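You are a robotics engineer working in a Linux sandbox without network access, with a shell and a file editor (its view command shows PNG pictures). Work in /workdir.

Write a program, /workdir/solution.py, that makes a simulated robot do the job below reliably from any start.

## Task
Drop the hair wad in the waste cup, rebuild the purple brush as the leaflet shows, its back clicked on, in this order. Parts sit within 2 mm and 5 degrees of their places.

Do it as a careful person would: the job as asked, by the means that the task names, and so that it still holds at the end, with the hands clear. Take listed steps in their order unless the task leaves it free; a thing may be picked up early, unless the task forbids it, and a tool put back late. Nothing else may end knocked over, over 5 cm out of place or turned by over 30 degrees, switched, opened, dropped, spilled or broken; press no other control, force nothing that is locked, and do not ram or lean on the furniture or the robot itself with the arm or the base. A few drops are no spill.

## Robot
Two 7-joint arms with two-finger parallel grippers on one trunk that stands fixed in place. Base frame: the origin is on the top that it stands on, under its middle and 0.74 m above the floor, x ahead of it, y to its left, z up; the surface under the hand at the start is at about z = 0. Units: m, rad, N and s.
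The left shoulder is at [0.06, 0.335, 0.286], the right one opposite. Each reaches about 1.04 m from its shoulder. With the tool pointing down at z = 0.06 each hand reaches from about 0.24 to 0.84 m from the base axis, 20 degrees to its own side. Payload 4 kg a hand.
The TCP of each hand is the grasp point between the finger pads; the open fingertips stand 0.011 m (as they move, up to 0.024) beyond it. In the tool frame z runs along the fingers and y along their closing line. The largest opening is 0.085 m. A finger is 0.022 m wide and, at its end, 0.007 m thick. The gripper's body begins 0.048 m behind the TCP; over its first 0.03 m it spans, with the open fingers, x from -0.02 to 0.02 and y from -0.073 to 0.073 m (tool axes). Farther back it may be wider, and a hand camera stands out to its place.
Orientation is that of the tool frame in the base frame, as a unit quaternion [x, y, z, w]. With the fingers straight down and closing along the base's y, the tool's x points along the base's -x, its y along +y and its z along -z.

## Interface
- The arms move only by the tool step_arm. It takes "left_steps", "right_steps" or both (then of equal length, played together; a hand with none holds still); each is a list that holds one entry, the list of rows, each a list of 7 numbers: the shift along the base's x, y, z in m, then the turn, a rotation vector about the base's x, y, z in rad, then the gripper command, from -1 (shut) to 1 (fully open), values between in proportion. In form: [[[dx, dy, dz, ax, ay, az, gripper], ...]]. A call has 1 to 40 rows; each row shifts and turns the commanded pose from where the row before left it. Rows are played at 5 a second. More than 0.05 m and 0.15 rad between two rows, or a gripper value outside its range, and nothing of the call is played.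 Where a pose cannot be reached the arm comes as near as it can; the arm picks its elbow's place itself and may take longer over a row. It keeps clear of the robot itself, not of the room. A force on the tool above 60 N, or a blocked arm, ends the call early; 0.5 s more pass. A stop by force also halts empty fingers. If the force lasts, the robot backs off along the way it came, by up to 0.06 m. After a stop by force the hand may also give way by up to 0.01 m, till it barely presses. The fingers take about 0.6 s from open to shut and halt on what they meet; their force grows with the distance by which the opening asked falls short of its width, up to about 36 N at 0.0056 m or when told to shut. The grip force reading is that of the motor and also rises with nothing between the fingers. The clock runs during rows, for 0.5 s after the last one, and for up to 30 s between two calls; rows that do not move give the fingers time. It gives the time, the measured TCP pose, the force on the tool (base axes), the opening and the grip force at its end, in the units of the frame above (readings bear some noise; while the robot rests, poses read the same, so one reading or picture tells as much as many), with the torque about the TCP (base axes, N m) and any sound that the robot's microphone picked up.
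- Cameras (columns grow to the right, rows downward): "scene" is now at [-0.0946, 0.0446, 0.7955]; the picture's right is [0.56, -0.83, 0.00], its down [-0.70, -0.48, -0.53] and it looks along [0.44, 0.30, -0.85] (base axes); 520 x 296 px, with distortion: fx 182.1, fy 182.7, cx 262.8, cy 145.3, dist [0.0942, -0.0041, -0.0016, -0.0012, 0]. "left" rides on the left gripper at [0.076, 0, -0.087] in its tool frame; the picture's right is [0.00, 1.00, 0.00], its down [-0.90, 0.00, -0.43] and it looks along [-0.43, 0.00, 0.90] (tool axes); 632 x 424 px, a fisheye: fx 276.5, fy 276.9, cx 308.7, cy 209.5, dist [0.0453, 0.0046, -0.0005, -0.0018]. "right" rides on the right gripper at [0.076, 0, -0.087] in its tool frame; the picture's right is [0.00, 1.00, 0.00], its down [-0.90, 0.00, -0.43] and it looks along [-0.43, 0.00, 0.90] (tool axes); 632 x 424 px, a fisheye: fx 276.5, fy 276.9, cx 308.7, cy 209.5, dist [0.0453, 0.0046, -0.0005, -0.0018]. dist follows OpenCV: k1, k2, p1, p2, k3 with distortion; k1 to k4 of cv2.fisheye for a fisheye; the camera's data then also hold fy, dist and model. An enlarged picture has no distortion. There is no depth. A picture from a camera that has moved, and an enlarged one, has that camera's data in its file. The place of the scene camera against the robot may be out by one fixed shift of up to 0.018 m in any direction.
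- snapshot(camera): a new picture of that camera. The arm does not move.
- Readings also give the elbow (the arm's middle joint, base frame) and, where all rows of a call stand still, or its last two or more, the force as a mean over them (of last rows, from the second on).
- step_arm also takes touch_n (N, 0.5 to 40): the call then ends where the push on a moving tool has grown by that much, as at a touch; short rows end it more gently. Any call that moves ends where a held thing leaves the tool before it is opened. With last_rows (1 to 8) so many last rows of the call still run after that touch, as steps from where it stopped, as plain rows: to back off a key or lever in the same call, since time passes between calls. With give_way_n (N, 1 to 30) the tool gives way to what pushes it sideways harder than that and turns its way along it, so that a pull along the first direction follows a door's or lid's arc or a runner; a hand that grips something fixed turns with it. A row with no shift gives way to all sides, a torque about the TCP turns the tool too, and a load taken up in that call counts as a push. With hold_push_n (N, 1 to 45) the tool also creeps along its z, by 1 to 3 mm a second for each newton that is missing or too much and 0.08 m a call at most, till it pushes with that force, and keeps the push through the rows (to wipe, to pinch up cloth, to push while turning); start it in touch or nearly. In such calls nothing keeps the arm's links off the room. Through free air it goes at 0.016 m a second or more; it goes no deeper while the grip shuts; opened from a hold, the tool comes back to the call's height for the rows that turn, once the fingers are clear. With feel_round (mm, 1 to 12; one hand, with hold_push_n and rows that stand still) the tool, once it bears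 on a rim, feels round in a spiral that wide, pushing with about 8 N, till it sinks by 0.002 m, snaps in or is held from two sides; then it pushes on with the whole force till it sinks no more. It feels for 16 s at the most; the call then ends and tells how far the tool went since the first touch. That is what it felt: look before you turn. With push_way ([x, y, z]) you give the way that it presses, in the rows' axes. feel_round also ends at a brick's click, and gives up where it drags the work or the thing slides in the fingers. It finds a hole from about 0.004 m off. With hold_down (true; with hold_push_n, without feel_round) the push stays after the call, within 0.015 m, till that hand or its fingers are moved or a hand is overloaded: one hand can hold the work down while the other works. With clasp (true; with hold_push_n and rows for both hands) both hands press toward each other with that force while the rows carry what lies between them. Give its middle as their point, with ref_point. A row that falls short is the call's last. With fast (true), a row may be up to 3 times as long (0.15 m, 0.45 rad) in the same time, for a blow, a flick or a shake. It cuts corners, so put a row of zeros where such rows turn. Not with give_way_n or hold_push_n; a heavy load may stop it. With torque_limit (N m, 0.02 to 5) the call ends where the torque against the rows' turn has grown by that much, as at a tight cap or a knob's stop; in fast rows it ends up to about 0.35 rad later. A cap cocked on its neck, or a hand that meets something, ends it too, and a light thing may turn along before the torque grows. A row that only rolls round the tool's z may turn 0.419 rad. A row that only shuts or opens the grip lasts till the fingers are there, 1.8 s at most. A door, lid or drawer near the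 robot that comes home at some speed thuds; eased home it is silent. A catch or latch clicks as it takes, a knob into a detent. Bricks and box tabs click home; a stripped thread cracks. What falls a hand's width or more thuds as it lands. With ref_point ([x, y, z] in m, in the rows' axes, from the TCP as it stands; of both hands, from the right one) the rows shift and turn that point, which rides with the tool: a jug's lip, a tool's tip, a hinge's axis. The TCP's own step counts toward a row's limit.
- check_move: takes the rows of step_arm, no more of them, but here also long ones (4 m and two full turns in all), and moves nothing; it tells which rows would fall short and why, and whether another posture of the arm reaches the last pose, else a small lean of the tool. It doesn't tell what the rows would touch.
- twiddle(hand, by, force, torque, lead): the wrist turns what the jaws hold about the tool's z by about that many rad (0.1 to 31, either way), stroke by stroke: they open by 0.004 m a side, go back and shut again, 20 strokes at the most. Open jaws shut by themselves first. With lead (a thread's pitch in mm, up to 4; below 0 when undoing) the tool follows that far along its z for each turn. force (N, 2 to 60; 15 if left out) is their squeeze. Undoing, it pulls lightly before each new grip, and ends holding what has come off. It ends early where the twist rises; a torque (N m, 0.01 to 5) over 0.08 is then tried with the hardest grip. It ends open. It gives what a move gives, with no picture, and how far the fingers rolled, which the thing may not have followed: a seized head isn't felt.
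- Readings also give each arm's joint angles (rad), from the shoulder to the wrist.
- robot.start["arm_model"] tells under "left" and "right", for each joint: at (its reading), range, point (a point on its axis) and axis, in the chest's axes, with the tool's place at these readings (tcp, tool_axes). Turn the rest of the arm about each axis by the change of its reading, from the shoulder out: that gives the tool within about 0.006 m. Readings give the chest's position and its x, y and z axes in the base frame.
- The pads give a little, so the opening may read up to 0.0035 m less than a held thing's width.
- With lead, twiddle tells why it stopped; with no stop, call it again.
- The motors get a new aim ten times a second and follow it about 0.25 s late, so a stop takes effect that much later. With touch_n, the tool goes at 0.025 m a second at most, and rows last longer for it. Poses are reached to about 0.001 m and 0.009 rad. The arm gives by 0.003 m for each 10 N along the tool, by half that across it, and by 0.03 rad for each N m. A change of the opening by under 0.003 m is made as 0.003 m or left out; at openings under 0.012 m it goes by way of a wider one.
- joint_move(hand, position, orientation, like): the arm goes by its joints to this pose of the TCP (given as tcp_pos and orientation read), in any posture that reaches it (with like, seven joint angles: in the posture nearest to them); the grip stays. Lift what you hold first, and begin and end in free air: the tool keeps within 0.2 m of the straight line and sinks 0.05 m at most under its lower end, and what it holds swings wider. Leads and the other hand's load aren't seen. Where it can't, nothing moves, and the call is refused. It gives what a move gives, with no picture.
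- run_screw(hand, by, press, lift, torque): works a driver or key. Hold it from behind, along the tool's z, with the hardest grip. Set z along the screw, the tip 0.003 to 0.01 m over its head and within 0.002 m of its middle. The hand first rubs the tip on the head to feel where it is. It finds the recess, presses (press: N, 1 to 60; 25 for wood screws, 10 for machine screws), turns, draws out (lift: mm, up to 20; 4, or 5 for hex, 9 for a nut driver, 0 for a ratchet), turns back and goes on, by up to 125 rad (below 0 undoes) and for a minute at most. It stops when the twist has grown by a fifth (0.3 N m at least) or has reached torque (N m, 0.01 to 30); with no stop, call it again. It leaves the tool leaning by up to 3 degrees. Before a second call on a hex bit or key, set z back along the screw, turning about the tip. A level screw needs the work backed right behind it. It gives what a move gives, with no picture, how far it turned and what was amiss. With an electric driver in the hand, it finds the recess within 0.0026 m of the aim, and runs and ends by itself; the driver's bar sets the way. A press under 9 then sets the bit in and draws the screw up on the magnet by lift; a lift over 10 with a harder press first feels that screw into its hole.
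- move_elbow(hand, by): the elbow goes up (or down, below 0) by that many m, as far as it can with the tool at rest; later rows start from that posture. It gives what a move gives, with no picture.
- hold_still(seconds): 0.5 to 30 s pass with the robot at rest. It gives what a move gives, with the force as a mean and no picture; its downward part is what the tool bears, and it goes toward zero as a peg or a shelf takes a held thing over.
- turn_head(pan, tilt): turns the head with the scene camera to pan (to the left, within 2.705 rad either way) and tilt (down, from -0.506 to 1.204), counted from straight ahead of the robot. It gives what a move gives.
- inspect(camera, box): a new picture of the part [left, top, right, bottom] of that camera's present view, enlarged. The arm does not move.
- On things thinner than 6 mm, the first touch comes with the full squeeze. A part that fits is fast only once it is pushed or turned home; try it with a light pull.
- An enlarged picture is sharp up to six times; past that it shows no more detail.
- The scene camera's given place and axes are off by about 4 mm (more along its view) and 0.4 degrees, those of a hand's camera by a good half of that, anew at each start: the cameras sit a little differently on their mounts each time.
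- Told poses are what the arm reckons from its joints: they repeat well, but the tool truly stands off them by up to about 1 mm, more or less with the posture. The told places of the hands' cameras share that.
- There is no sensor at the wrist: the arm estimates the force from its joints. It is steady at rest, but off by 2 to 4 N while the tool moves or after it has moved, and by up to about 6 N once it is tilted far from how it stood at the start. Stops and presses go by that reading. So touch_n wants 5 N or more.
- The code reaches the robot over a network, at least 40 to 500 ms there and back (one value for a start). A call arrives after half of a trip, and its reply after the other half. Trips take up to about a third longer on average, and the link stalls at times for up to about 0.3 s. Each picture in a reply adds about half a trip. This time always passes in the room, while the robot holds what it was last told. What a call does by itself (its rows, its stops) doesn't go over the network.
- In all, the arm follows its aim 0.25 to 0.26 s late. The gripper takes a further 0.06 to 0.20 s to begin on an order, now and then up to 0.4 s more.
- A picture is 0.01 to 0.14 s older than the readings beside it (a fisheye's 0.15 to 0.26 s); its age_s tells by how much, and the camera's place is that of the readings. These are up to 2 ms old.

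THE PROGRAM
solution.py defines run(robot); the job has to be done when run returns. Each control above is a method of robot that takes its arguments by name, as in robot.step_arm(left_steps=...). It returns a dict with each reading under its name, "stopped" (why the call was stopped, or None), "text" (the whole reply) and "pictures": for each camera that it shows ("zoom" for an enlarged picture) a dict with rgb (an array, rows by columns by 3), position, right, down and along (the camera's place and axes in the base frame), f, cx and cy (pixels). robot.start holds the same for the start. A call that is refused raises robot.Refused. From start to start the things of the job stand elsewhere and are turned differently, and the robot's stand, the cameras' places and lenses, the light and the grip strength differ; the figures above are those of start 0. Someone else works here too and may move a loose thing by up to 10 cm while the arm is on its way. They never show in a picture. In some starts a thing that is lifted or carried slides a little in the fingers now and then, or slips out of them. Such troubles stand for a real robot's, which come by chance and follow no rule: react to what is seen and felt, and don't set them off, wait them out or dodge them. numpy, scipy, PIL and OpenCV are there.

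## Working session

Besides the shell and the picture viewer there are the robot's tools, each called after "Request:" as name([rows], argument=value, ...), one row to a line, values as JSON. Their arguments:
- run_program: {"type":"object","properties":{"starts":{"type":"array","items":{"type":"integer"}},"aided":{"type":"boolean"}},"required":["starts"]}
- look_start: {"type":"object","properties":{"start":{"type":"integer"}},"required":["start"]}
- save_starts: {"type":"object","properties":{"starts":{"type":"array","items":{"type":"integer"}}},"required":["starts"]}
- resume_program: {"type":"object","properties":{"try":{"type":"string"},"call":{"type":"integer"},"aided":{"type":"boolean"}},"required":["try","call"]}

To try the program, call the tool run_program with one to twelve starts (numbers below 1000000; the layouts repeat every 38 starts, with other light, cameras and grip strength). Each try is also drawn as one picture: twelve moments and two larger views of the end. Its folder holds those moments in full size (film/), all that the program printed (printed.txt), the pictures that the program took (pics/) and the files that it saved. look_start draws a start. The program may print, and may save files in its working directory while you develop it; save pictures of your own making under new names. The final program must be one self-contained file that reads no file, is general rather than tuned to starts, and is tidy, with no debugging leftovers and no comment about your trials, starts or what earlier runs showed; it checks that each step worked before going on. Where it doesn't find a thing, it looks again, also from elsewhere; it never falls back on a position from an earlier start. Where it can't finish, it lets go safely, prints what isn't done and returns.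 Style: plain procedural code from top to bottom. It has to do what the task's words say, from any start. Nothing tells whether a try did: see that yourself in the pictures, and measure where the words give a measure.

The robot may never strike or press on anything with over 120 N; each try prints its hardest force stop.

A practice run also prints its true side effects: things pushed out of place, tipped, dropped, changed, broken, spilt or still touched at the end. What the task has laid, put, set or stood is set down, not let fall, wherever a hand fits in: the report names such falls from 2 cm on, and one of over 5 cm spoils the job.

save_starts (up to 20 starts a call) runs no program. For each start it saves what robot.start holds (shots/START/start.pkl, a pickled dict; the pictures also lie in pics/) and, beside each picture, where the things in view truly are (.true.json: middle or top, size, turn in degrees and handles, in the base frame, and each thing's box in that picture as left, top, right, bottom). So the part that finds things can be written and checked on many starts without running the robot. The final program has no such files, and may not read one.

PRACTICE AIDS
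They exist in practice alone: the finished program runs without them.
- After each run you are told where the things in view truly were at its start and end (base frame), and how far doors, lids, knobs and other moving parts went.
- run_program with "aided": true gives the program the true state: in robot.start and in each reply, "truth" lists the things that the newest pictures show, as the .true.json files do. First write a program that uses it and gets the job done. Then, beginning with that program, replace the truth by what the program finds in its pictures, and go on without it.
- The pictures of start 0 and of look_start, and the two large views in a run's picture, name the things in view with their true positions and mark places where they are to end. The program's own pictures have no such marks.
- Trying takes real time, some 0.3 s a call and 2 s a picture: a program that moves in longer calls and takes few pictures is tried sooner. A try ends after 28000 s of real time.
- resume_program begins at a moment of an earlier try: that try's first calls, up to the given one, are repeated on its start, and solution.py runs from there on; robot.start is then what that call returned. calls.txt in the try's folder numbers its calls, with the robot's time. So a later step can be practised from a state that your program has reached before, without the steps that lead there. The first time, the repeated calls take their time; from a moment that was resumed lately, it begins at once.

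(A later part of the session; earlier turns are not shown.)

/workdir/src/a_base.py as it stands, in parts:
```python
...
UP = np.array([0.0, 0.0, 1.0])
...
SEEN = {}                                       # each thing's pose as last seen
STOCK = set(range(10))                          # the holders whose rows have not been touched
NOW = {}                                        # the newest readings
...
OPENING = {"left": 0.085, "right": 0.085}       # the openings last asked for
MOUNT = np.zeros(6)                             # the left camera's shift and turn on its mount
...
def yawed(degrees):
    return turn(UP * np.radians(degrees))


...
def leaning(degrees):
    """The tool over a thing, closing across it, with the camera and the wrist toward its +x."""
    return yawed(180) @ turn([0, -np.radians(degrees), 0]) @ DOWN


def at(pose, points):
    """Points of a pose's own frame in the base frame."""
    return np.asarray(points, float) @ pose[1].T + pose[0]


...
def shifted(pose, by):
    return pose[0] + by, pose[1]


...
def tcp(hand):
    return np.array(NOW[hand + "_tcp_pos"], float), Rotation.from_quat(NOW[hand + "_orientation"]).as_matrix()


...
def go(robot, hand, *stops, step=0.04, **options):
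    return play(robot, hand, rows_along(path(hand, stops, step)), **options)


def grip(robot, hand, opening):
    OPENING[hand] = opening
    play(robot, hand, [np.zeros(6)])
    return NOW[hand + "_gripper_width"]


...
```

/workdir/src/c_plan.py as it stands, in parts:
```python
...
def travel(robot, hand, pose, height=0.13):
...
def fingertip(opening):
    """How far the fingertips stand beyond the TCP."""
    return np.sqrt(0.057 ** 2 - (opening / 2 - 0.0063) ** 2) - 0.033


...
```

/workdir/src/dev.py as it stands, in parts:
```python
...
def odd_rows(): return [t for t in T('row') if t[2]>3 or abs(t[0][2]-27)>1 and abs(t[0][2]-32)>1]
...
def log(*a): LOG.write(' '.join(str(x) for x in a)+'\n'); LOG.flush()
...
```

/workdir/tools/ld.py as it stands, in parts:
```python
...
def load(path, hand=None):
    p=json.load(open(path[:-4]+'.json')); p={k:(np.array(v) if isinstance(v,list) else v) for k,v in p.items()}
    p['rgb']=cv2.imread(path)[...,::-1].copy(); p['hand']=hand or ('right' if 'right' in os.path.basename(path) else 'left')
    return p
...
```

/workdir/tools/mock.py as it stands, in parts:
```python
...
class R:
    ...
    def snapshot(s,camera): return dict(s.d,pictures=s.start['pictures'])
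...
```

Request:
run_program(starts=[0,3,5,7,9,11,13,14], aided=true)

```text
start 0: the program ran to its end; ended at 407 s after 231 calls; force stops 0; side effects: none; picture: runs/027_start0/film.png
truly, at the start (base frame, m): hair wad middle [0.373, 0.615, 0.051], turned 0.0 degrees; waste cup top [0.33, 0.723, 0.016], turned -90.0 degrees; red brush cushion middle [0.198, 0.26, 0.02], turned 165.0 degrees; pin row middle [0.352, 0.505, 0.027], turned 0.0 degrees; pin row middle [0.352, 0.463, 0.027], turned 0.0 degrees; pin row middle [0.352, 0.421, 0.027], turned 0.0 degrees; pin row middle [0.352, 0.379, 0.027], turned 0.0 degrees; pin row middle [0.352, 0.337, 0.027], turned 0.0 degrees; pin row middle [0.352, 0.295, 0.027], turned 0.0 degrees; pin row middle [0.352, 0.253, 0.027], turned 0.0 degrees; pin row middle [0.352, 0.211, 0.027], turned 0.0 degrees; pin row middle [0.352, 0.169, 0.027], turned 0.0 degrees; pin row middle [0.352, 0.127, 0.027], turned 0.0 degrees; purple brush back middle [0.211, 0.145, 0.019], turned -118.0 degrees; hairbrush middle [0.3, 0.615, 0.029], turned 0.0 degrees; brush leaflet middle [0.578, 0.422, 0.133], turned -91.0 degrees
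truly, at the end (base frame, m): hair wad middle [0.373, 0.615, 0.051], turned 0.0 degrees; waste cup top [0.33, 0.723, 0.016], turned -90.0 degrees; red brush cushion middle [0.245, 0.47, 0.04], turned -90.0 degrees; pin row middle [0.431, -0.063, 0.001], turned 2.0 degrees; pin row middle [0.352, 0.463, 0.027], turned 0.0 degrees; pin row middle [0.352, 0.421, 0.027], turned 0.0 degrees; pin row middle [0.352, 0.379, 0.027], turned 0.0 degrees; pin row middle [0.352, 0.337, 0.027], turned 0.0 degrees; pin row middle [0.352, 0.295, 0.027], turned 0.0 degrees; pin row middle [0.352, 0.253, 0.027], turned 0.0 degrees; pin row middle [0.352, 0.211, 0.027], turned 0.0 degrees; pin row middle [0.352, 0.169, 0.027], turned 0.0 degrees; pin row middle [0.352, 0.127, 0.027], turned 0.0 degrees; purple brush back middle [0.211, 0.145, 0.019], turned -118.0 degrees; hairbrush middle [0.3, 0.615, 0.029], turned 0.0 degrees; waste cup middle [0.33, 0.723, 0.042], turned -90.0 degrees
fit_cushion: injected drop
fit_row: injected drop
fit_row: the right hand missed its grip
fit_row: the right hand missed its grip
fit_row: the left hand fell short
fit_row: the left hand fell short
fit_row: the left hand fell short
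fit_row: the left hand fell short
fit_row: the left hand fell short
fit_back: the left hand fell short
fit_back: the left hand fell short
fit_back: the left hand fell short
fit_back: the left hand fell short
fit_back: the left hand fell short
fit_back: the left hand fell short
fit_back: the left hand fell short
fit_back: the left hand fell short
ok False False

start 3: the program ran to its end; ended at 470 s after 470 calls; force stops 0; side effects: none; picture: runs/027_start3/film.png
truly, at the start (base frame, m): hair wad middle [0.423, 0.665, 0.051], turned 0.0 degrees; waste cup top [0.38, 0.773, 0.016], turned -90.0 degrees; red brush cushion middle [0.242, 0.293, 0.02], turned 136.0 degrees; pin row middle [0.402, 0.555, 0.027], turned 0.0 degrees; pin row middle [0.402, 0.513, 0.027], turned 0.0 degrees; pin row middle [0.402, 0.471, 0.027], turned 0.0 degrees; pin row middle [0.402, 0.429, 0.027], turned 0.0 degrees; pin row middle [0.402, 0.387, 0.027], turned 0.0 degrees; pin row middle [0.402, 0.345, 0.027], turned 0.0 degrees; pin row middle [0.402, 0.303, 0.027], turned 0.0 degrees; pin row middle [0.402, 0.261, 0.027], turned 0.0 degrees; pin row middle [0.402, 0.219, 0.027], turned 0.0 degrees; pin row middle [0.402, 0.177, 0.027], turned 0.0 degrees; purple brush back middle [0.203, 0.145, 0.015], turned 0.0 degrees; yellow t-shirt middle [0.203, -0.085, 0.035], its own corners (two of the hem, then the upper outer ends) [[0.123, -0.079, 0.002], [0.202, -0.059, 0.001], [0.221, -0.183, 0.001], [0.143, -0.012, 0.003]], the middle of its top edge [0.296, -0.137, 0.002], 18% lying open; hairbrush middle [0.35, 0.665, 0.029], turned 0.0 degrees
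truly, at the end (base frame, m): hair wad middle [0.423, 0.665, 0.051], turned 0.0 degrees; red brush cushion middle [0.222, 0.391, 0.018], turned -177.0 degrees; pin row middle [0.402, 0.555, 0.027], turned 0.0 degrees; pin row middle [0.402, 0.513, 0.027], turned 0.0 degrees; pin row middle [0.402, 0.471, 0.027], turned 0.0 degrees; pin row middle [0.402, 0.429, 0.027], turned 0.0 degrees; pin row middle [0.402, 0.387, 0.027], turned 0.0 degrees; pin row middle [0.402, 0.345, 0.027], turned 0.0 degrees; pin row middle [0.402, 0.303, 0.027], turned 0.0 degrees; pin row middle [0.402, 0.261, 0.027], turned 0.0 degrees; pin row middle [0.402, 0.219, 0.027], turned 0.0 degrees; pin row middle [0.402, 0.177, 0.027], turned 0.0 degrees; purple brush back middle [0.296, 0.52, 0.047], turned -90.0 degrees; hairbrush middle [0.35, 0.665, 0.029], turned 0.0 degrees; purple brush handle middle [0.296, 0.455, 0.043], turned -90.0 degrees; brush board middle [0.35, 0.475, 0.023], turned -90.0 degrees
fit_cushion: injected drop
fit_cushion: no room to grip the cushion
fit_cushion: no room to grip the cushion
fit_cushion: no room to grip the cushion
fit_cushion: no room to grip the cushion
fit_cushion: no room to grip the cushion
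fit_cushion: no room to grip the cushion
fit_cushion: no room to grip the cushion
fit_back: injected drop
ok False True

start 5: the program ran to its end; ended at 991 s after 469 calls; force stops 0; side effects: none; picture: runs/027_start5/film.png
truly, at the start (base frame, m): hair wad middle [0.373, 0.615, 0.051], turned 0.0 degrees; waste cup top [0.33, 0.723, 0.016], turned -90.0 degrees; red brush cushion middle [0.196, 0.231, 0.02], turned 163.0 degrees; pin row middle [0.352, 0.505, 0.027], turned 0.0 degrees; pin row middle [0.352, 0.463, 0.027], turned 0.0 degrees; pin row middle [0.352, 0.421, 0.027], turned 0.0 degrees; pin row middle [0.352, 0.379, 0.027], turned 0.0 degrees; pin row middle [0.352, 0.337, 0.027], turned 0.0 degrees; pin row middle [0.352, 0.295, 0.027], turned 0.0 degrees; pin row middle [0.352, 0.253, 0.027], turned 0.0 degrees; pin row middle [0.352, 0.211, 0.027], turned 0.0 degrees; pin row middle [0.352, 0.169, 0.027], turned 0.0 degrees; pin row middle [0.352, 0.127, 0.027], turned 0.0 degrees; purple brush back middle [0.236, 0.068, 0.018], turned 160.0 degrees; purple brush handle middle [0.245, 0.405, 0.043], turned -90.0 degrees; brush leaflet middle [0.559, 0.389, 0.133], turned -90.0 degrees
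truly, at the end (base frame, m): hair wad middle [0.373, 0.615, 0.051], turned 0.0 degrees; waste cup top [0.33, 0.723, 0.016], turned -90.0 degrees; red brush cushion middle [0.245, 0.47, 0.04], turned -90.0 degrees; pin row middle [0.231, 0.471, 0.048], turned 91.0 degrees; pin row middle [0.352, 0.463, 0.027], turned 0.0 degrees; pin row middle [0.352, 0.421, 0.027], turned 0.0 degrees; pin row middle [0.352, 0.379, 0.027], turned 0.0 degrees; pin row middle [0.352, 0.337, 0.027], turned 0.0 degrees; pin row middle [0.352, 0.295, 0.027], turned 0.0 degrees; pin row middle [0.352, 0.253, 0.027], turned 0.0 degrees; pin row middle [0.352, 0.211, 0.027], turned 0.0 degrees; pin row middle [0.352, 0.169, 0.027], turned 0.0 degrees; pin row middle [0.352, 0.126, 0.027], turned 0.0 degrees; purple brush back middle [0.236, 0.068, 0.018], turned 160.0 degrees; hairbrush middle [0.3, 0.615, 0.029], turned 0.0 degrees; waste cup middle [0.33, 0.723, 0.042], turned -90.0 degrees
fit_cushion: the right hand missed its grip
fit_cushion: injected drop
fit_row: injected drop
fit_row: the left hand missed its grip
fit_row: not found: a pin row
fit_row: the left hand fell short
fit_row: the left hand fell short
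fit_row: the left hand fell short
fit_row: the left hand fell short
fit_row: the left hand fell short
fit_back: the left hand fell short
fit_back: the left hand fell short
fit_back: the left hand fell short
fit_back: the left hand fell short
fit_back: the left hand fell short
fit_back: the left hand fell short
fit_back: the left hand fell short
fit_back: the left hand fell short
ok False False

start 7: the program ran to its end; ended at 405 s after 256 calls; force stops 0; side effects: none; picture: runs/027_start7/film.png
truly, at the start (base frame, m): hair wad middle [0.373, 0.615, 0.051], turned 0.0 degrees; waste cup top [0.33, 0.723, 0.016], turned -90.0 degrees; red brush cushion middle [0.189, 0.249, 0.02], turned -128.0 degrees; pin row middle [0.352, 0.505, 0.027], turned 0.0 degrees; pin row middle [0.352, 0.463, 0.027], turned 0.0 degrees; pin row middle [0.352, 0.421, 0.027], turned 0.0 degrees; pin row middle [0.352, 0.379, 0.027], turned 0.0 degrees; pin row middle [0.352, 0.337, 0.027], turned 0.0 degrees; pin row middle [0.352, 0.295, 0.027], turned 0.0 degrees; pin row middle [0.352, 0.253, 0.027], turned 0.0 degrees; pin row middle [0.352, 0.211, 0.027], turned 0.0 degrees; pin row middle [0.352, 0.169, 0.027], turned 0.0 degrees; pin row middle [0.352, 0.127, 0.027], turned 0.0 degrees; purple brush back middle [0.202, 0.057, 0.015], turned -79.0 degrees; waste cup middle [0.33, 0.723, 0.042], turned -90.0 degrees; hairbrush middle [0.3, 0.615, 0.029], turned 0.0 degrees
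truly, at the end (base frame, m): hair wad middle [0.373, 0.615, 0.051], turned 0.0 degrees; waste cup top [0.33, 0.723, 0.016], turned -90.0 degrees; red brush cushion middle [0.245, 0.469, 0.04], turned 90.0 degrees; pin row middle [0.517, -0.106, 0.001], turned 35.0 degrees; pin row middle [0.353, 0.462, 0.027], turned 0.0 degrees; pin row middle [0.352, 0.421, 0.027], turned 0.0 degrees; pin row middle [0.352, 0.379, 0.027], turned 0.0 degrees; pin row middle [0.352, 0.337, 0.027], turned 0.0 degrees; pin row middle [0.352, 0.295, 0.027], turned 0.0 degrees; pin row middle [0.352, 0.253, 0.027], turned 0.0 degrees; pin row middle [0.352, 0.211, 0.027], turned 0.0 degrees; pin row middle [0.352, 0.169, 0.027], turned 0.0 degrees; pin row middle [0.352, 0.127, 0.027], turned 0.0 degrees; purple brush back middle [0.185, 0.057, 0.014], turned -63.0 degrees; hairbrush middle [0.3, 0.615, 0.029], turned 0.0 degrees; waste cup middle [0.33, 0.723, 0.042], turned -90.0 degrees
fit_cushion: injected drop
fit_cushion: the left hand missed its grip
fit_row: injected drop
fit_row: the right hand missed its grip
fit_row: the left hand missed its grip
fit_row: the left hand missed its grip
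fit_row: the left hand fell short
fit_row: the left hand fell short
fit_row: the left hand fell short
fit_row: the left hand fell short
fit_back: the left hand fell short
fit_back: the left hand fell short
fit_back: the left hand fell short
fit_back: the left hand fell short
fit_back: the left hand fell short
fit_back: the left hand fell short
fit_back: the left hand fell short
fit_back: the left hand fell short
ok False False

start 9: the program ran to its end; ended at 378 s after 219 calls; force stops 0; side effects: none; picture: runs/027_start9/film.png
truly, at the start (base frame, m): hair wad middle [0.373, 0.615, 0.051], turned 0.0 degrees; waste cup top [0.364, 0.713, 0.016], turned -89.0 degrees; red brush cushion middle [0.2, 0.241, 0.02], turned -171.0 degrees; pin row middle [0.352, 0.505, 0.027], turned 0.0 degrees; pin row middle [0.352, 0.463, 0.027], turned 0.0 degrees; pin row middle [0.352, 0.421, 0.027], turned 0.0 degrees; pin row middle [0.352, 0.379, 0.027], turned 0.0 degrees; pin row middle [0.352, 0.337, 0.027], turned 0.0 degrees; pin row middle [0.352, 0.295, 0.027], turned 0.0 degrees; pin row middle [0.352, 0.253, 0.027], turned 0.0 degrees; pin row middle [0.352, 0.211, 0.027], turned 0.0 degrees; pin row middle [0.352, 0.169, 0.027], turned 0.0 degrees; pin row middle [0.352, 0.127, 0.027], turned 0.0 degrees; purple brush back middle [0.18, 0.103, 0.017], turned 71.0 degrees; purple brush handle middle [0.245, 0.405, 0.043], turned -90.0 degrees; brush board middle [0.3, 0.425, 0.023], turned -90.0 degrees
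truly, at the end (base frame, m): hair wad middle [0.373, 0.615, 0.051], turned 0.0 degrees; waste cup top [0.364, 0.713, 0.016], turned -89.0 degrees; red brush cushion middle [0.245, 0.47, 0.04], turned -90.0 degrees; pin row middle [0.225, 0.47, 0.032], turned 90.0 degrees; pin row middle [0.352, 0.463, 0.027], turned 0.0 degrees; pin row middle [0.352, 0.421, 0.027], turned 0.0 degrees; pin row middle [0.352, 0.379, 0.027], turned 0.0 degrees; pin row middle [0.352, 0.337, 0.034], turned 0.0 degrees; pin row middle [0.352, 0.295, 0.027], turned 0.0 degrees; pin row middle [0.352, 0.253, 0.027], turned 0.0 degrees; pin row middle [0.352, 0.211, 0.027], turned 0.0 degrees; pin row middle [0.43, -0.062, 0.001], turned 126.0 degrees; pin row middle [0.352, 0.127, 0.027], turned 0.0 degrees; purple brush back middle [0.18, 0.103, 0.017], turned 71.0 degrees; hairbrush middle [0.3, 0.615, 0.029], turned 0.0 degrees; waste cup middle [0.364, 0.713, 0.042], turned -89.0 degrees
fit_cushion: injected drop
fit_row: injected drop
fit_row: injected drop
fit_row: the right hand missed its grip
fit_row: the right hand missed its grip
fit_row: the left hand fell short
fit_row: the left hand fell short
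fit_row: the left hand fell short
fit_row: the left hand fell short
fit_row: the left hand fell short
fit_back: the left hand fell short
fit_back: the left hand fell short
fit_back: the left hand fell short
fit_back: the left hand fell short
fit_back: the left hand fell short
fit_back: the left hand fell short
fit_back: the left hand fell short
fit_back: the left hand fell short
ok False False

start 11: the program ran to its end; ended at 611 s after 386 calls; force stops 0; side effects: none; picture: runs/027_start11/film.png
truly, at the start (base frame, m): hair wad middle [0.452, 0.541, 0.051], turned -2.0 degrees; waste cup top [0.38, 0.673, 0.016], turned -90.0 degrees; red brush cushion middle [0.244, 0.198, 0.02], turned 66.0 degrees; pin row middle [0.402, 0.455, 0.027], turned 0.0 degrees; pin row middle [0.402, 0.413, 0.027], turned 0.0 degrees; pin row middle [0.402, 0.371, 0.027], turned 0.0 degrees; pin row middle [0.402, 0.329, 0.027], turned 0.0 degrees; pin row middle [0.402, 0.287, 0.027], turned 0.0 degrees; pin row middle [0.402, 0.245, 0.027], turned 0.0 degrees; pin row middle [0.402, 0.203, 0.027], turned 0.0 degrees; pin row middle [0.402, 0.161, 0.027], turned 0.0 degrees; pin row middle [0.402, 0.119, 0.027], turned 0.0 degrees; pin row middle [0.402, 0.077, 0.027], turned 0.0 degrees; purple brush back middle [0.285, 0.058, 0.019], turned -103.0 degrees; hairbrush middle [0.379, 0.543, 0.029], turned -2.0 degrees; brush leaflet middle [0.621, 0.369, 0.133], turned -91.0 degrees
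truly, at the end (base frame, m): hair wad middle [0.452, 0.541, 0.051], turned -2.0 degrees; red brush cushion middle [0.295, 0.42, 0.04], turned 90.0 degrees; pin row middle [0.208, 0.441, 0.001], turned 85.0 degrees; pin row middle [0.402, 0.413, 0.027], turned 0.0 degrees; pin row middle [0.402, 0.371, 0.027], turned 0.0 degrees; pin row middle [0.402, 0.329, 0.027], turned 0.0 degrees; pin row middle [0.402, 0.287, 0.027], turned 0.0 degrees; pin row middle [0.402, 0.245, 0.027], turned 0.0 degrees; pin row middle [0.402, 0.203, 0.027], turned 0.0 degrees; pin row middle [0.402, 0.161, 0.027], turned 0.0 degrees; pin row middle [0.402, 0.119, 0.027], turned 0.0 degrees; pin row middle [0.402, 0.077, 0.027], turned 0.0 degrees; purple brush back middle [0.295, 0.42, 0.047], turned -90.0 degrees; waste cup middle [0.38, 0.673, 0.042], turned -90.0 degrees; hairbrush middle [0.379, 0.543, 0.029], turned -2.0 degrees; yellow t-shirt middle [0.203, -0.185, 0.035], its own corners (two of the hem, then the upper outer ends) [[0.123, -0.179, 0.002], [0.202, -0.159, 0.001], [0.221, -0.283, 0.001], [0.143, -0.112, 0.003]], the middle of its top edge [0.296, -0.237, 0.002], 18% lying open
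fit_cushion: injected drop
fit_cushion: lost sight of the cushion
fit_cushion: lost sight of the cushion
fit_row: injected drop
fit_row: no room to grip the row
fit_row: no room to grip the row
fit_row: no room to grip the row
fit_row: no room to grip the row
fit_row: no room to grip the row
fit_row: no room to grip the row
fit_row: no room to grip the row
fit_back: injected drop
ok False True

start 13: the program ran to its end; ended at 539 s after 334 calls; force stops 0; side effects: none; picture: runs/027_start13/film.png
truly, at the start (base frame, m): hair wad middle [0.372, 0.615, 0.051], turned 0.0 degrees; waste cup top [0.33, 0.723, 0.016], turned -90.0 degrees; red brush cushion middle [0.245, 0.225, 0.02], turned 0.0 degrees; pin row middle [0.352, 0.505, 0.027], turned 0.0 degrees; pin row middle [0.352, 0.463, 0.027], turned 0.0 degrees; pin row middle [0.352, 0.421, 0.027], turned 0.0 degrees; pin row middle [0.352, 0.379, 0.027], turned 0.0 degrees; pin row middle [0.352, 0.337, 0.027], turned 0.0 degrees; pin row middle [0.352, 0.295, 0.027], turned 0.0 degrees; pin row middle [0.352, 0.253, 0.027], turned 0.0 degrees; pin row middle [0.352, 0.211, 0.027], turned 0.0 degrees; pin row middle [0.352, 0.169, 0.027], turned 0.0 degrees; pin row middle [0.352, 0.127, 0.027], turned 0.0 degrees; purple brush back middle [0.148, 0.173, 0.013], turned 93.0 degrees; hairbrush middle [0.3, 0.615, 0.029], turned 0.0 degrees; brush board middle [0.3, 0.425, 0.023], turned -90.0 degrees
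truly, at the end (base frame, m): hair wad middle [0.372, 0.615, 0.051], turned 0.0 degrees; waste cup top [0.33, 0.723, 0.016], turned -90.0 degrees; red brush cushion middle [0.244, 0.47, 0.04], turned -90.0 degrees; pin row middle [0.425, -0.086, 0.001], turned -8.0 degrees; pin row middle [0.352, 0.463, 0.027], turned 0.0 degrees; pin row middle [0.352, 0.421, 0.027], turned 0.0 degrees; pin row middle [0.352, 0.379, 0.027], turned 0.0 degrees; pin row middle [0.352, 0.337, 0.027], turned 0.0 degrees; pin row middle [0.352, 0.295, 0.027], turned 0.0 degrees; pin row middle [0.352, 0.253, 0.027], turned 0.0 degrees; pin row middle [0.352, 0.211, 0.027], turned 0.0 degrees; pin row middle [0.352, 0.169, 0.027], turned 0.0 degrees; pin row middle [0.352, 0.127, 0.027], turned 0.0 degrees; purple brush back middle [0.148, 0.173, 0.013], turned 93.0 degrees; hairbrush middle [0.3, 0.615, 0.029], turned 0.0 degrees; waste cup middle [0.33, 0.723, 0.042], turned -90.0 degrees
fit_cushion: injected drop
fit_cushion: the right hand missed its grip
fit_cushion: no room to grip the cushion
fit_cushion: the cushion is not clear to see
fit_cushion: the left hand missed its grip
fit_cushion: the cushion is not clear to see
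fit_row: injected drop
fit_row: the right hand missed its grip
fit_row: the right hand missed its grip
fit_row: the right hand missed its grip
fit_row: the left hand fell short
fit_row: the left hand fell short
fit_row: the left hand fell short
fit_row: the left hand fell short
fit_back: the left hand fell short
fit_back: the left hand fell short
fit_back: the left hand fell short
fit_back: the left hand fell short
fit_back: the left hand fell short
fit_back: the left hand fell short
fit_back: the left hand fell short
fit_back: the left hand fell short
ok False False

start 14: the program ran to its end; ended at 408 s after 237 calls; force stops 0; side effects: none; picture: runs/027_start14/film.png
truly, at the start (base frame, m): hair wad middle [0.373, 0.615, 0.051], turned 0.0 degrees; waste cup top [0.33, 0.723, 0.016], turned -90.0 degrees; red brush cushion middle [0.172, 0.245, 0.018], turned 6.0 degrees; pin row middle [0.352, 0.505, 0.027], turned 0.0 degrees; pin row middle [0.352, 0.463, 0.027], turned 0.0 degrees; pin row middle [0.352, 0.421, 0.027], turned 0.0 degrees; pin row middle [0.352, 0.379, 0.027], turned 0.0 degrees; pin row middle [0.352, 0.337, 0.027], turned 0.0 degrees; pin row middle [0.352, 0.295, 0.027], turned 0.0 degrees; pin row middle [0.352, 0.253, 0.027], turned 0.0 degrees; pin row middle [0.352, 0.211, 0.027], turned 0.0 degrees; pin row middle [0.352, 0.169, 0.027], turned 0.0 degrees; pin row middle [0.352, 0.127, 0.027], turned 0.0 degrees; purple brush back middle [0.191, 0.114, 0.019], turned -172.0 degrees; brush leaflet middle [0.579, 0.38, 0.133], turned -87.0 degrees; purple brush handle middle [0.245, 0.405, 0.043], turned -90.0 degrees
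truly, at the end (base frame, m): hair wad middle [0.373, 0.615, 0.051], turned 0.0 degrees; waste cup top [0.33, 0.723, 0.016], turned -90.0 degrees; red brush cushion middle [0.245, 0.47, 0.04], turned -90.0 degrees; pin row middle [0.439, -0.093, 0.001], turned 6.0 degrees; pin row middle [0.352, 0.463, 0.027], turned 0.0 degrees; pin row middle [0.352, 0.421, 0.027], turned 0.0 degrees; pin row middle [0.352, 0.379, 0.027], turned 0.0 degrees; pin row middle [0.352, 0.337, 0.027], turned 0.0 degrees; pin row middle [0.352, 0.295, 0.027], turned 0.0 degrees; pin row middle [0.352, 0.253, 0.027], turned 0.0 degrees; pin row middle [0.352, 0.211, 0.027], turned 0.0 degrees; pin row middle [0.352, 0.169, 0.027], turned 0.0 degrees; pin row middle [0.352, 0.127, 0.027], turned 0.0 degrees; purple brush back middle [0.191, 0.114, 0.019], turned -172.0 degrees; hairbrush middle [0.3, 0.615, 0.029], turned 0.0 degrees; waste cup middle [0.33, 0.723, 0.042], turned -90.0 degrees
fit_cushion: injected drop
fit_row: injected drop
fit_row: the right hand missed its grip
fit_row: the right hand missed its grip
fit_row: the right hand missed its grip
fit_row: the left hand fell short
fit_row: the left hand fell short
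fit_row: the left hand fell short
fit_row: the left hand fell short
fit_back: the left hand fell short
fit_back: the left hand fell short
fit_back: the left hand fell short
fit_back: the left hand fell short
fit_back: the left hand fell short
fit_back: the left hand fell short
fit_back: the left hand fell short
fit_back: the left hand fell short
ok False False
```

```bash
cd /workdir; for s in 0 14 7; do echo == $s; awk '/INJECT row/{p=1} p' runs/027_start$s/log.txt | cut -c1-230 | grep -v "put_back\|SETBACK in fit\|follow_board\|fit cushion\|slot_cover" | head -24; done
```

```text
== 0
#115 t0 INJECT row 0.67 [247.4 480.2 104.5] y77.2 t169.4
#127 t221 free_spot [ 0.427 -0.03   0.   ]
#140 t242 loose_row (array([296. , 468.8,  16.2]), 'x', array([ 0.  ,  1.  , -0.01]), 'z', array([-0.95,  0.  ,  0.32])) near [0.248 0.48  0.025] T[([294, 469, 16], 90.0, 75)]
#141 t242 best_grasp row of 800: ('left', np.float64(7.3), '[292.2 468.8 24.4] y-0.1 t180.0', 0.085)
#145 t258 close_on left [292.2 469.5 25.8] y-0.0 t179.5 w0.0821 cost 7.3
  #149 stop stopped in row 10 (left hand): the force on the tool changed [0.4275, -0.026, 0.0145] 0.0821 0.2498
#151 t271 set_down left [427.8 -26.2 17.1] y-90.0 t180.0
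#164 t289 loose_row (array([427.8, -29.7,   1.4]), 'x', array([-1., -0., -0.]), 'z', array([-0.  ,  1.  ,  0.04])) near [ 0.428 -0.026  0.025] T[([427, -29, 1], 0.0, 88)]
  #168 stop stopped in row 9 (right hand): the force on the tool changed [0.4744, 0.1251, 0.2533] 0.0852 0.0217
#171 SETBACK in close_on the right hand missed its grip
#171 SETBACK in hand_over the right hand missed its grip
#183 t331 free_spot [ 0.427 -0.03   0.   ]
#196 t351 loose_row (array([430. , -46.8,   2. ]), 'x', array([1.  , 0.03, 0.  ]), 'z', array([-0.03,  1.  ,  0.05])) near [ 0.396 -0.028  0.025] T[([430, -47, 1], 1.0, 88)]
#203 SETBACK in close_on the right hand missed its grip
#203 SETBACK in hand_over the right hand missed its grip
  #205 !! left hand out of reach, approached as far as the arm can: row 21 (row 21: joint 1 at its end (1 is at the shoulder); short by 0.026 m and 0.105 rad)
  #207 !! left hand out of reach, approached as far as the arm can: row 1 (row 1: joint 1 at its end (1 is at the shoulder); short by 0.025 m and 0.105 rad)
  #209 !! left hand out of reach, approached as far as the arm can: row 1 (row 1: joint 1 at its end (1 is at the shoulder); short by 0.023 m and 0.105 rad)
  #211 !! left hand out of reach, approached as far as the arm can: row 1 (row 1: joint 1 at its end (1 is at the shoulder); short by 0.022 m and 0.105 rad)
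  #213 !! left hand out of reach, approached as far as the arm can: row 1 (row 1: joint 1 at its end (1 is at the shoulder); short by 0.021 m and 0.087 rad)
  #215 !! left hand out of reach, approached as far as the arm can: row 1 (row 1: joint 1 at its end (1 is at the shoulder); short by 0.02 m and 0.087 rad)
  #217 !! left hand out of reach, approached as far as the arm can: row 1 (row 1: joint 1 at its end (1 is at the shoulder); short by 0.02 m and 0.087 rad)
  #219 !! left hand out of reach, approached as far as the arm can: row 1 (row 1: joint 1 at its end (1 is at the shoulder); short by 0.018 m and 0.07 rad)
  #221 !! left hand out of reach, approached as far as the arm can: row 1 (row 1: joint 1 at its end (1 is at the shoulder); short by 0.018 m and 0.087 rad)
== 14
#90 t0 INJECT row 0.85 [227.4 475.7 106.3] y89.8 t168.1
#102 t171 free_spot [ 0.425 -0.03   0.   ]
#115 t188 loose_row (array([235.2, 474.6,  49.1]), 'x', array([-0.35, -0.94,  0.03]), 'z', array([-0.91,  0.35,  0.24])) near [0.228 0.476 0.025] T[([236, 474, 48], 70.0, 78)]
#116 t188 best_grasp row of 764: ('left', np.float64(7.2), '[198.5 453.6 63.9] y-120.8 t126.3', 0.016)
  #119 stop stopped in row 9 (left hand): the force on the tool changed  [0.1976, 0.4531, 0.0645] 0.0156 0.25
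#120 t206 close_on left [197.7 453.2 65.3] y-121.0 t126.2 w0.0044 cost 7.2
  #125 stop stopped in row 6 (left hand): the force on the tool changed  [0.388, -0.0113, 0.0421] 0.0036 0.2501
#127 t228 set_down left [387.2 -11.0 36.9] y171.2 t151.4
#140 t246 loose_row (array([428.1, -35.2,   1.9]), 'x', array([-0.99, -0.14, -0.  ]), 'z', array([-0.14,  0.99,  0.06])) near [ 0.388 -0.011  0.025] T[([429, -36, 1], 8.0, 88)]
#147 SETBACK in close_on the right hand missed its grip
#147 SETBACK in hand_over the right hand missed its grip
#159 t287 free_spot [ 0.425 -0.03   0.   ]
#172 t304 loose_row (array([431.2, -54.2,   2.1]), 'x', array([-0.99, -0.15,  0.  ]), 'z', array([-0.14,  0.99,  0.05])) near [ 0.395 -0.037  0.025] T[([432, -55, 1], 8.0, 88)]
#179 SETBACK in close_on the right hand missed its grip
#179 SETBACK in hand_over the right hand missed its grip
#191 t344 free_spot [ 0.425 -0.03   0.   ]
#204 t361 loose_row (array([434.1, -68.6,   1.4]), 'x', array([-0.99, -0.12,  0.  ]), 'z', array([-0.12,  0.99,  0.05])) near [ 0.399 -0.055  0.025] T[([434, -69, 1], 7.0, 88)]
  #208 stop stopped in row 8 (right hand): the force on the tool changed [0.4803, 0.0859, 0.2556] 0.0852 0.0217
#211 SETBACK in close_on the right hand missed its grip
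#211 SETBACK in hand_over the right hand missed its grip
  #213 !! left hand out of reach, approached as far as the arm can: row 21 (row 21: joint 1 at its end (1 is at the shoulder); short by 0.027 m and 0.105 rad)
  #215 !! left hand out of reach, approached as far as the arm can: row 1 (row 1: joint 1 at its end (1 is at the shoulder); short by 0.027 m and 0.105 rad)
  #217 !! left hand out of reach, approached as far as the arm can: row 1 (row 1: joint 1 at its end (1 is at the shoulder); short by 0.026 m and 0.105 rad)
  #219 !! left hand out of reach, approached as far as the arm can: row 1 (row 1: joint 1 at its end (1 is at the shoulder); short by 0.025 m and 0.105 rad)
== 7
#112 t0 INJECT row 0.39 [284.7 487.3 105.5] y51.5 t171.6
#124 t194 free_spot [ 0.425 -0.031  0.   ]
#137 t212 loose_row (array([302.8, 499.5,  21.4]), 'x', array([-0.,  1.,  0.]), 'z', array([-0.87, -0.  , -0.49])) near [0.285 0.487 0.025] T[([301, 500, 21], 90.0, 120)]
#138 t212 best_grasp row of 858: ('left', np.float64(7.0), '[321.9 532.1 40.8] y-61.9 t137.9', 0.016)
#142 t228 close_on left [320.2 533.2 42.4] y-61.9 t137.4 w0.0052 cost 7.0
  #146 stop stopped in row 6 (left hand): the force on the tool changed  [0.4387, -0.0417, 0.0834] 0.0016 0.25
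#148 t240 set_down left [438.6 -41.4 76.5] y-123.3 t151.4
#161 t255 loose_row (array([467.9, -41.2,   1.2]), 'x', array([0.96, 0.29, 0.01]), 'z', array([-0.29,  0.96,  0.05])) near [ 0.439 -0.042  0.025] T[([468, -41, 1], 17.0, 88)]
#168 SETBACK in close_on the right hand missed its grip
#168 SETBACK in hand_over the right hand missed its grip
#180 t295 free_spot [ 0.425 -0.031  0.   ]
#193 t313 loose_row (array([486.2, -71. ,   0.8]), 'x', array([0.76, 0.65, 0.01]), 'z', array([-0.65,  0.76,  0.06])) near [ 0.437 -0.05   0.025] T[([486, -70, 1], 40.0, 88)]
#194 t313 best_grasp row of 716: ('left', np.float64(3.1), '[486.2 -71.0 18.1] y40.3 t180.0', 0.041)
  #197 stop stopped in row 9 (left hand): the force on the tool changed  [0.4864, -0.0711, 0.0215] 0.0412 0.2501
#200 SETBACK in close_on the left hand missed its grip
#211 t344 free_spot [ 0.425 -0.031  0.   ]
#224 t362 loose_row (array([506.4, -95.1,   2.6]), 'x', array([0.76, 0.65, 0.  ]), 'z', array([-0.65,  0.76,  0.05])) near [ 0.488 -0.072  0.025] T[([506, -93, 1], 41.0, 88)]
#225 t362 best_grasp row of 708: ('left', np.float64(2.1), '[506.4 -95.1 20.0] y40.9 t180.0', 0.041)
  #228 stop stopped in row 9 (left hand): the force on the tool changed  [0.5057, -0.0944, 0.0234] 0.0408 0.2501
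#231 SETBACK in close_on the left hand missed its grip
  #233 !! left hand out of reach, approached as far as the arm can: row 19 (row 19: joint 1 at its end (1 is at the shoulder); short by 0.02 m and 0.035 rad)
  #235 !! left hand out of reach, approached as far as the arm can: row 1 (row 1: joint 1 at its end (1 is at the shoulder); short by 0.019 m and 0.035 rad)
  #237 !! left hand out of reach, approached as far as the arm can: row 1 (row 1: joint 1 at its end (1 is at the shoulder); short by 0.018 m and 0.035 rad)
  #239 !! left hand out of reach, approached as far as the arm can: row 1 (row 1: joint 1 at its end (1 is at the shoulder); short by 0.017 m and 0.035 rad)
```

```bash
cd /workdir; sed -n '160,172p' runs/027_start0/calls.txt | cut -c1-200; python3 - <<'E'
import pickle
s=pickle.load(open('shots/0/start.pkl','rb'))
for h in 'left','right':
    m=s['arm_model'][h]
    for j in (m['joints'] if isinstance(m,dict) and 'joints' in m else m): print(h,j)
E
for s in 9 5 11; do echo == $s; awk '/INJECT row/{p=1} p' runs/027_start$s/log.txt | cut -c1-230 | grep -v "put_back\|SETBACK in fit\|follow_board\|fit cushion\|!! left" | head -28; done
```

```text
160 282.6 s inspect
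161 283.1 s check_move
162 287.8 s step_arm
163 288.7 s step_arm
164 289.0 s inspect
165 298.5 s step_arm
166 299.8 s step_arm
167 302.7 s step_arm
168 305.7 s step_arm
169 307.2 s step_arm
170 309.0 s step_arm
171 310.5 s step_arm
172 311.5 s step_arm
left at
left range
left point
left axis
left slides
left tcp
left tool_axes
right at
right range
right point
right axis
right slides
right tcp
right tool_axes
== 9
#84 t0 INJECT row 0.95 [226.9 475.1 106.2] y89.9 t168.0
#93 t165 slot_cover 100 0 0 0 0 0 0 0 0 0 []
#93 t165 fit_row None
holder 8
#97 t171 spine_at [351.0 170.1 27.5] y-0.2 t0.0 T([352, 169, 27], 0.0, 0)
#101 t176 close_on left [355.7 170.1 60.9] y-0.5 t168.1 w0.0036 cost 0.0
#103 t0 INJECT row 0.55 [266.3 388.2 105.8] y64.4 t170.5
#112 t190 slot_cover 100 0 0 0 0 0 0 0 0 0 [([295, 333, 20], 65.0, 58)]
#115 t195 free_spot [ 0.424 -0.03   0.   ]
#128 t212 loose_row (array([294.1, 333.1,  21.2]), 'x', array([ 0.43,  0.9 , -0.01]), 'z', array([ 0.76, -0.36,  0.55])) near [0.266 0.388 0.025] T[([295, 333, 20], 65.0, 58)]
#129 t212 best_grasp row of 954: ('left', np.float64(8.0), '[288.5 283.2 41.6] y24.6 t135.3', 0.016)
  #132 stop stopped in row 8 (left hand): the force on the tool changed  [0.2888, 0.2814, 0.0448] 0.0156 0.2499
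#133 t231 close_on left [288.7 281.5 45.0] y24.8 t135.2 w0.0053 cost 8.0
  #137 stop stopped in row 8 (left hand): the force on the tool changed  [0.4423, -0.0272, 0.0973] 0.0041 0.2499
#139 t244 set_down left [441.7 -26.3 92.8] y110.6 t165.7
#152 t266 loose_row (array([450.9, -42.1,   1.2]), 'x', array([-0.58,  0.81,  0.  ]), 'z', array([0.81, 0.58, 0.04])) near [ 0.442 -0.027  0.025] T[([352, 337, 34], 0.0, 10), ([451, -42, 1], 126.0, 88)]
#159 SETBACK in close_on the right hand missed its grip
#159 SETBACK in hand_over the right hand missed its grip
#167 t297 slot_cover 100 0 0 0 0 0 0 0 0 0 [([352, 337, 34], 0.0, 10), ([438, -53, 1], 126.0, 88)]
#171 t306 free_spot [ 0.424 -0.03   0.   ]
#184 t325 loose_row (array([437.6, -53.6,   2.8]), 'x', array([ 0.59, -0.81,  0.  ]), 'z', array([0.81, 0.59, 0.04])) near [ 0.433 -0.013  0.025] T[([352, 337, 34], 0.0, 10), ([438, -53, 1], 126.0, 88)]
#191 SETBACK in close_on the right hand missed its grip
#191 SETBACK in hand_over the right hand missed its grip
wall {'step_arm': 626, 'joint_move': 21, 'snapshot': 32, 'inspect': 61, 'check_move': 22} cpu 25
== 5
#130 t0 INJECT row 0.99 [228.3 475.5 105.4] y89.9 t167.8
#139 t230 slot_cover 0 6 78 65 18 0 0 0 0 0 [([231, 471, 48], 91.0, 16)]
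#142 t235 free_spot [ 0.426 -0.029  0.   ]
#155 t254 loose_row None near [0.228 0.475 0.025] T[([231, 471, 48], 91.0, 16)]
#167 t287 loose_row None near [0.246 0.521 0.025] T[([231, 471, 48], 91.0, 16)]
#179 t319 loose_row None near [0.246 0.411 0.025] T[([231, 471, 48], 91.0, 16)]
#191 t351 loose_row None near [0.366 0.521 0.025] T[([231, 471, 48], 91.0, 16)]
#203 t378 loose_row None near [0.366 0.411 0.025] T[([231, 471, 48], 91.0, 16)]
#215 t405 loose_row None near [0.246 0.301 0.025] T[([231, 471, 48], 91.0, 16)]
#227 t432 loose_row None near [0.366 0.301 0.025] T[([231, 471, 48], 91.0, 16)]
#239 t461 loose_row None near [0.246 0.191 0.025] T[([231, 471, 48], 91.0, 16)]
#251 t493 loose_row None near [0.366 0.191 0.025] T[([231, 471, 48], 91.0, 16)]
#263 t525 loose_row (array([339.2, 130.8,  29.5]), 'x', array([ 1.  , -0.04, -0.01]), 'z', array([-0.  , -0.28,  0.96])) near [0.246 0.081 0.025] T[([231, 471, 48], 91.0, 16)]
#264 t525 best_grasp row of 948: ('left', np.float64(3.6), '[290.2 124.4 55.1] y-17.1 t132.9', 0.016)
#270 SETBACK in close_on the left hand missed its grip
#278 t564 slot_cover 0 10 77 63 16 0 0 0 0 0 [([231, 471, 48], 91.0, 16)]
#281 t569 free_spot [ 0.426 -0.029  0.   ]
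#294 t588 loose_row None near [0.29  0.125 0.025] T[([231, 471, 48], 91.0, 16)]
#306 t618 loose_row None near [0.246 0.081 0.025] T[([231, 471, 48], 91.0, 16)]
#318 t642 loose_row None near [0.246 0.191 0.025] T[([231, 471, 48], 91.0, 16)]
#330 t672 loose_row None near [0.366 0.081 0.025] T[([231, 471, 48], 91.0, 16)]
#342 t704 loose_row None near [0.366 0.191 0.025] T[([231, 471, 48], 91.0, 16)]
#354 t740 loose_row None near [ 0.246 -0.029  0.025] T[([231, 471, 48], 91.0, 16)]
#366 t767 loose_row None near [ 0.366 -0.029  0.025] T[([231, 471, 48], 91.0, 16)]
#378 t793 loose_row None near [0.246 0.301 0.025] T[([231, 471, 48], 91.0, 16)]
#390 t826 loose_row None near [0.366 0.301 0.025] T[([231, 471, 48], 91.0, 16)]
#402 t863 loose_row None near [0.246 0.411 0.025] T[([231, 471, 48], 91.0, 16)]
#414 t896 loose_row None near [0.366 0.411 0.025] T[([231, 471, 48], 91.0, 16)]
== 11
#161 t0 INJECT row 0.87 [276.8 425.5 106.2] y90.1 t168.2
#170 t284 slot_cover 0 0 0 0 0 0 0 0 0 0 [([208, 441, 1], 85.0, 88)]
#173 t290 free_spot [ 0.475 -0.08   0.   ]
#186 t309 loose_row (array([208.2, 441.1,   3. ]), 'x', array([-0.09, -1.  , -0.01]), 'z', array([ 0.99, -0.09,  0.06])) near [0.277 0.425 0.025] T[([208, 441, 1], 85.0, 88)]
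#186 t309 best_grasp row of 620: None
#194 t323 slot_cover 0 0 0 0 0 0 0 0 0 0 [([208, 441, 1], 85.0, 88)]
#197 t328 free_spot [ 0.475 -0.08   0.   ]
#210 t347 loose_row (array([208.8, 441.2,   3.1]), 'x', array([-0.09, -1.  , -0.  ]), 'z', array([ 0.99, -0.09,  0.05])) near [0.208 0.441 0.025] T[([208, 441, 1], 85.0, 88)]
#210 t347 best_grasp row of 620: None
#218 t359 slot_cover 0 0 0 0 0 0 0 0 0 0 [([208, 441, 1], 85.0, 88)]
#221 t364 free_spot [ 0.475 -0.08   0.   ]
#234 t383 loose_row (array([208.4, 441.2,   2.7]), 'x', array([0.09, 1.  , 0.  ]), 'z', array([ 0.99, -0.09,  0.05])) near [0.209 0.441 0.025] T[([208, 441, 1], 85.0, 88)]
#234 t383 best_grasp row of 620: None
#242 t394 slot_cover 0 0 0 0 0 0 0 0 0 0 [([208, 441, 1], 85.0, 88)]
#245 t400 free_spot [ 0.475 -0.08   0.   ]
#258 t419 loose_row (array([208.6, 441.2,   2.9]), 'x', array([0.09, 1.  , 0.  ]), 'z', array([ 0.99, -0.09,  0.05])) near [0.208 0.441 0.025] T[([208, 441, 1], 85.0, 88)]
#258 t419 best_grasp row of 620: None
#266 t430 slot_cover 0 0 0 0 0 0 0 0 0 0 [([208, 441, 1], 85.0, 88)]
#269 t436 free_spot [ 0.475 -0.08   0.   ]
#282 t455 loose_row (array([208.4, 441.3,   2.9]), 'x', array([-0.09, -1.  , -0.  ]), 'z', array([ 0.99, -0.09,  0.06])) near [0.209 0.441 0.025] T[([208, 441, 1], 85.0, 88)]
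#282 t455 best_grasp row of 620: None
#290 t467 slot_cover 0 0 0 0 0 0 0 0 0 0 [([208, 441, 1], 85.0, 88)]
#293 t472 free_spot [ 0.475 -0.08   0.   ]
#306 t491 loose_row (array([208.5, 441.3,   2.6]), 'x', array([-0.09, -1.  , -0.  ]), 'z', array([ 0.99, -0.09,  0.06])) near [0.208 0.441 0.025] T[([208, 441, 1], 85.0, 88)]
#306 t491 best_grasp row of 620: None
#314 t503 slot_cover 0 0 0 0 0 0 0 0 0 0 [([208, 441, 1], 85.0, 88)]
#317 t508 free_spot [ 0.475 -0.08   0.   ]
#330 t527 loose_row (array([208.5, 441.2,   2.9]), 'x', array([-0.09, -1.  , -0.  ]), 'z', array([ 0.99, -0.09,  0.06])) near [0.208 0.441 0.025] T[([208, 441, 1], 85.0, 88)]
```

```bash
cd /workdir; cat src/xlib.py src/xmain.py | head -50; cat src/x7.py; python3 - <<'E'
import pickle,numpy as np
np.set_printoptions(precision=3,suppress=True)
s=pickle.load(open('shots/0/start.pkl','rb'))
for h in 'left','right':
    m=s['arm_model'][h]; print(h,m['at'],m['range'])
print([k for k in s])
E
cat tools/kin.py
```

```text
def restore(robot,run,opening=0.0):
    NOW.update(robot.start); robot.start=pickle.load(open('/workdir/shots/0/start.pkl','rb'))
    s,m=pickle.load(open('/workdir/runs/%s/state.pkl'%run,'rb')); SEEN.update(s); MOUNT.update(m); OPENING['left']=opening
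def err(tool):
    p,R=tcp('left'); return np.r_[p-tool[0],turn_between(tool[1],R)]
def show(tag,e): log(tag,np.round(e[:3]*1000,1),np.round(e[3:]*1000))
def keep(name,pic): pickle.dump({k:v for k,v in pic.items() if k!='maps'},open(name+'.pkl','wb')); cv2.imwrite(name+'.png',pic['rgb'][...,::-1])
def persist(robot, step, *arguments, tries=4):
    for _ in range(tries):
        try:
            return step(robot, *arguments)
        except Setback as setback:
            last = setback
    raise last
def near(p): return min(T('row'),key=lambda t:np.linalg.norm(np.array(t[0])-p)) if T('row') else None
# ---------------------------------------------------------------- the job

def get_ready(robot):
    unfold(robot, "right", (REST["right"], leaning(0)))
    unfold(robot, "left", (np.array([0.335, 0.47, 0.25]), leaning(0)))
    survey(robot, ["frame", "brush", "cup", "cushion", "back"])
    calibrate(robot)


def persist(robot, step, *arguments):
    """Try a step up to five times; tells whether it worked."""
    for _ in range(5):
        try:
            step(robot, *arguments)
            return True
        except (Setback, robot.Refused) as setback:
            print(f"{step.__name__}: {setback}")
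            put_back(robot)
    return False


def clear_hands(robot):
    rest(robot, "right")
    rest(robot, "left")


def run(robot):
    NOW.update(robot.start)
    for i,(pan,tilt) in enumerate([(0,0),(-0.8,0.0),(0.8,0.0)]):
        robot.turn_head(pan=pan,tilt=tilt); keep('head%d'%i,robot.snapshot(camera='scene')['pictures']['scene'])
    unfold(robot,'right',(REST['right'],leaning(0)))
    log(NOW['text'])
    keep('head3',robot.snapshot(camera='scene')['pictures']['scene'])
left [-0.02025, 0.11222, 0.57474, 1.66208, -0.06196, 1.38544, -2.53753] [[-3.05433, 3.05433], [-2.19911, 2.19911], [-3.05433, 3.05433], [0.03491, 2.53073], [-3.05433, 3.05433], [-2.04204, 2.04204], [-3.05433, 3.05433]]
right [0.86638, 0.45571, 0.0007, 1.40778, 0.00017, 1.27758, 2.27521] [[-3.05433, 3.05433], [-2.19911, 2.19911], [-3.05433, 3.05433], [0.03491, 2.53073], [-3.05433, 3.05433], [-2.04204, 2.04204], [-3.05433, 3.05433]]
['stopped', 'text', 'clock', 'left_tcp_pos', 'left_orientation', 'left_force', 'left_ft_torque', 'left_gripper_width', 'left_grasp_force', 'left_joint angles', 'left_elbow', 'right_tcp_pos', 'right_orientation', 'right_force', 'right_ft_torque', 'right_gripper_width', 'right_grasp_force', 'right_joint angles', 'right_elbow', 'chest position', 'chest axes', 'head pan, tilt', 'pictures', 'arm_model']
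import numpy as np, pickle
from scipy.spatial.transform import Rotation as Rot
def load(s): return pickle.load(open(f'/workdir/shots/{s}/start.pkl','rb'))
def fk(m,q,chest=np.array([0,0,0.2859])):
    P=np.array(m['point']+[m['tcp']]); A=np.array(m['axis'],float); A/=np.linalg.norm(A,axis=1)[:,None]
    R=np.array(m['tool_axes']).T
    for i in range(7):
        D=Rot.from_rotvec(A[i]*(q[i]-m['at'][i])).as_matrix()
        P[i+1:]=(P[i+1:]-P[i])@D.T+P[i]; A[i+1:]=A[i+1:]@D.T; R=D@R
    return P+chest,A,R
if __name__=='__main__':
    d=load(0); m=d['arm_model']['left']
    P,A,R=fk(m,[0.152, -0.126, 0.557, 2.367, -0.496, 0.358, -2.306]); print(P[-1],P[3],Rot.from_matrix(R).as_quat())
    P,A,R=fk(m,np.zeros(7)); print(P.round(4),A.round(3),R.round(3))
    for q4 in (2.53,2.5,2.45,2.4,0.035,0.3,0.5):
        P,A,R=fk(m,[0,0,0,q4,0,0,0]); print(q4,np.linalg.norm(P[5]-[0.06,0.33,0.2859]))
    P,A,R=fk(d['arm_model']['right'],np.zeros(7)); print(P.round(4),A.round(3),R.round(3))
    for s in range(0,38,3):
        d=load(s); print(s,d['left_joint angles'],d['right_joint angles'],d['chest position'],d['arm_model']['left']['point'][0])
```

```bash
cd /workdir; cat > src/xlib.py <<'E'
def restore(robot,run,call,start):
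    NOW.update(robot.start); robot.start=pickle.load(open('/workdir/shots/%d/start.pkl'%start,'rb'))
    p=pickle.load(open('/workdir/runs/%s/p%03d.pkl'%(run,call),'rb')); SEEN.update(p['seen']); MOUNT[:]=p['mount']; STOCK.intersection_update(p['stock'])
    OPENING['left']=NOW['left_gripper_width']
def keep(name,pic): cv2.imwrite(name+'.png',pic['rgb'][...,::-1])
E
cat > src/x9.py <<'E'
def run(robot):
    restore(robot,'027_start0',164,0)
    log(NOW['left_joint angles'],NOW['right_joint angles'])
    travel(robot,'left',(np.array([0.43,0.2,0.2]),leaning(0)))
    def truth():
        robot.snapshot(camera='right'); t=odd_rows(); log('   truth',t); return np.array(t[0][0])/1000,yawed((t[0][1]+90)%180-90)
    travel(robot,'right',(np.array([0.40,-0.03,0.12]),leaning(0)))
    for name,yaw,point,opening,extra in [('pins ends',-90,[0,-0.004,0],0.085,-0.0025),('pins ends',-90,[0.002,-0.004,0],0.085,-0.001),('pins ends',-90,[-0.002,-0.004,0],0.085,-0.0035),
                                   ('spine ends',-90,[0,0.008,0],0.085,0.0),('across',0,[0,0,0],0.04,0.002),('across',0,[0,0,0],0.04,0.0)]:
        grip(robot,'right',opening)
        row=truth()
        R=row[1]@yawed(yaw)@leaning(0); p=at(row,point)*[1,1,0]+UP*(fingertip(opening)-0.004)
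        travel(robot,'right',(p+0.03*UP,R),0.0)
        go(robot,'right',(p,R),step=0.003,touch_n=6); z=tcp('right')[0][2]; f=NOW['right_force']
        go(robot,'right',shifted(tcp('right'),-extra*UP))
        f1=NOW['right_force']
        w=grip(robot,'right',0.0); f2=NOW['right_force']; z2=tcp('right')[0][2]
        go(robot,'right',shifted(tcp('right'),0.03*UP),step=0.01)
        log(name,point,extra,'touch tip z %.4f'%(z-fingertip(opening)),f,f1,'w',w,f2,z2,'after',NOW['right_gripper_width']); truth()
        go(robot,'right',(np.r_[p[:2],z2+0.001],R),step=0.005,touch_n=6)
        grip(robot,'right',opening); go(robot,'right',shifted(tcp('right'),0.07*UP))
E
tools/build.sh g_main.py xlib.py x9.py dev.py
```

```text
(no output)
```

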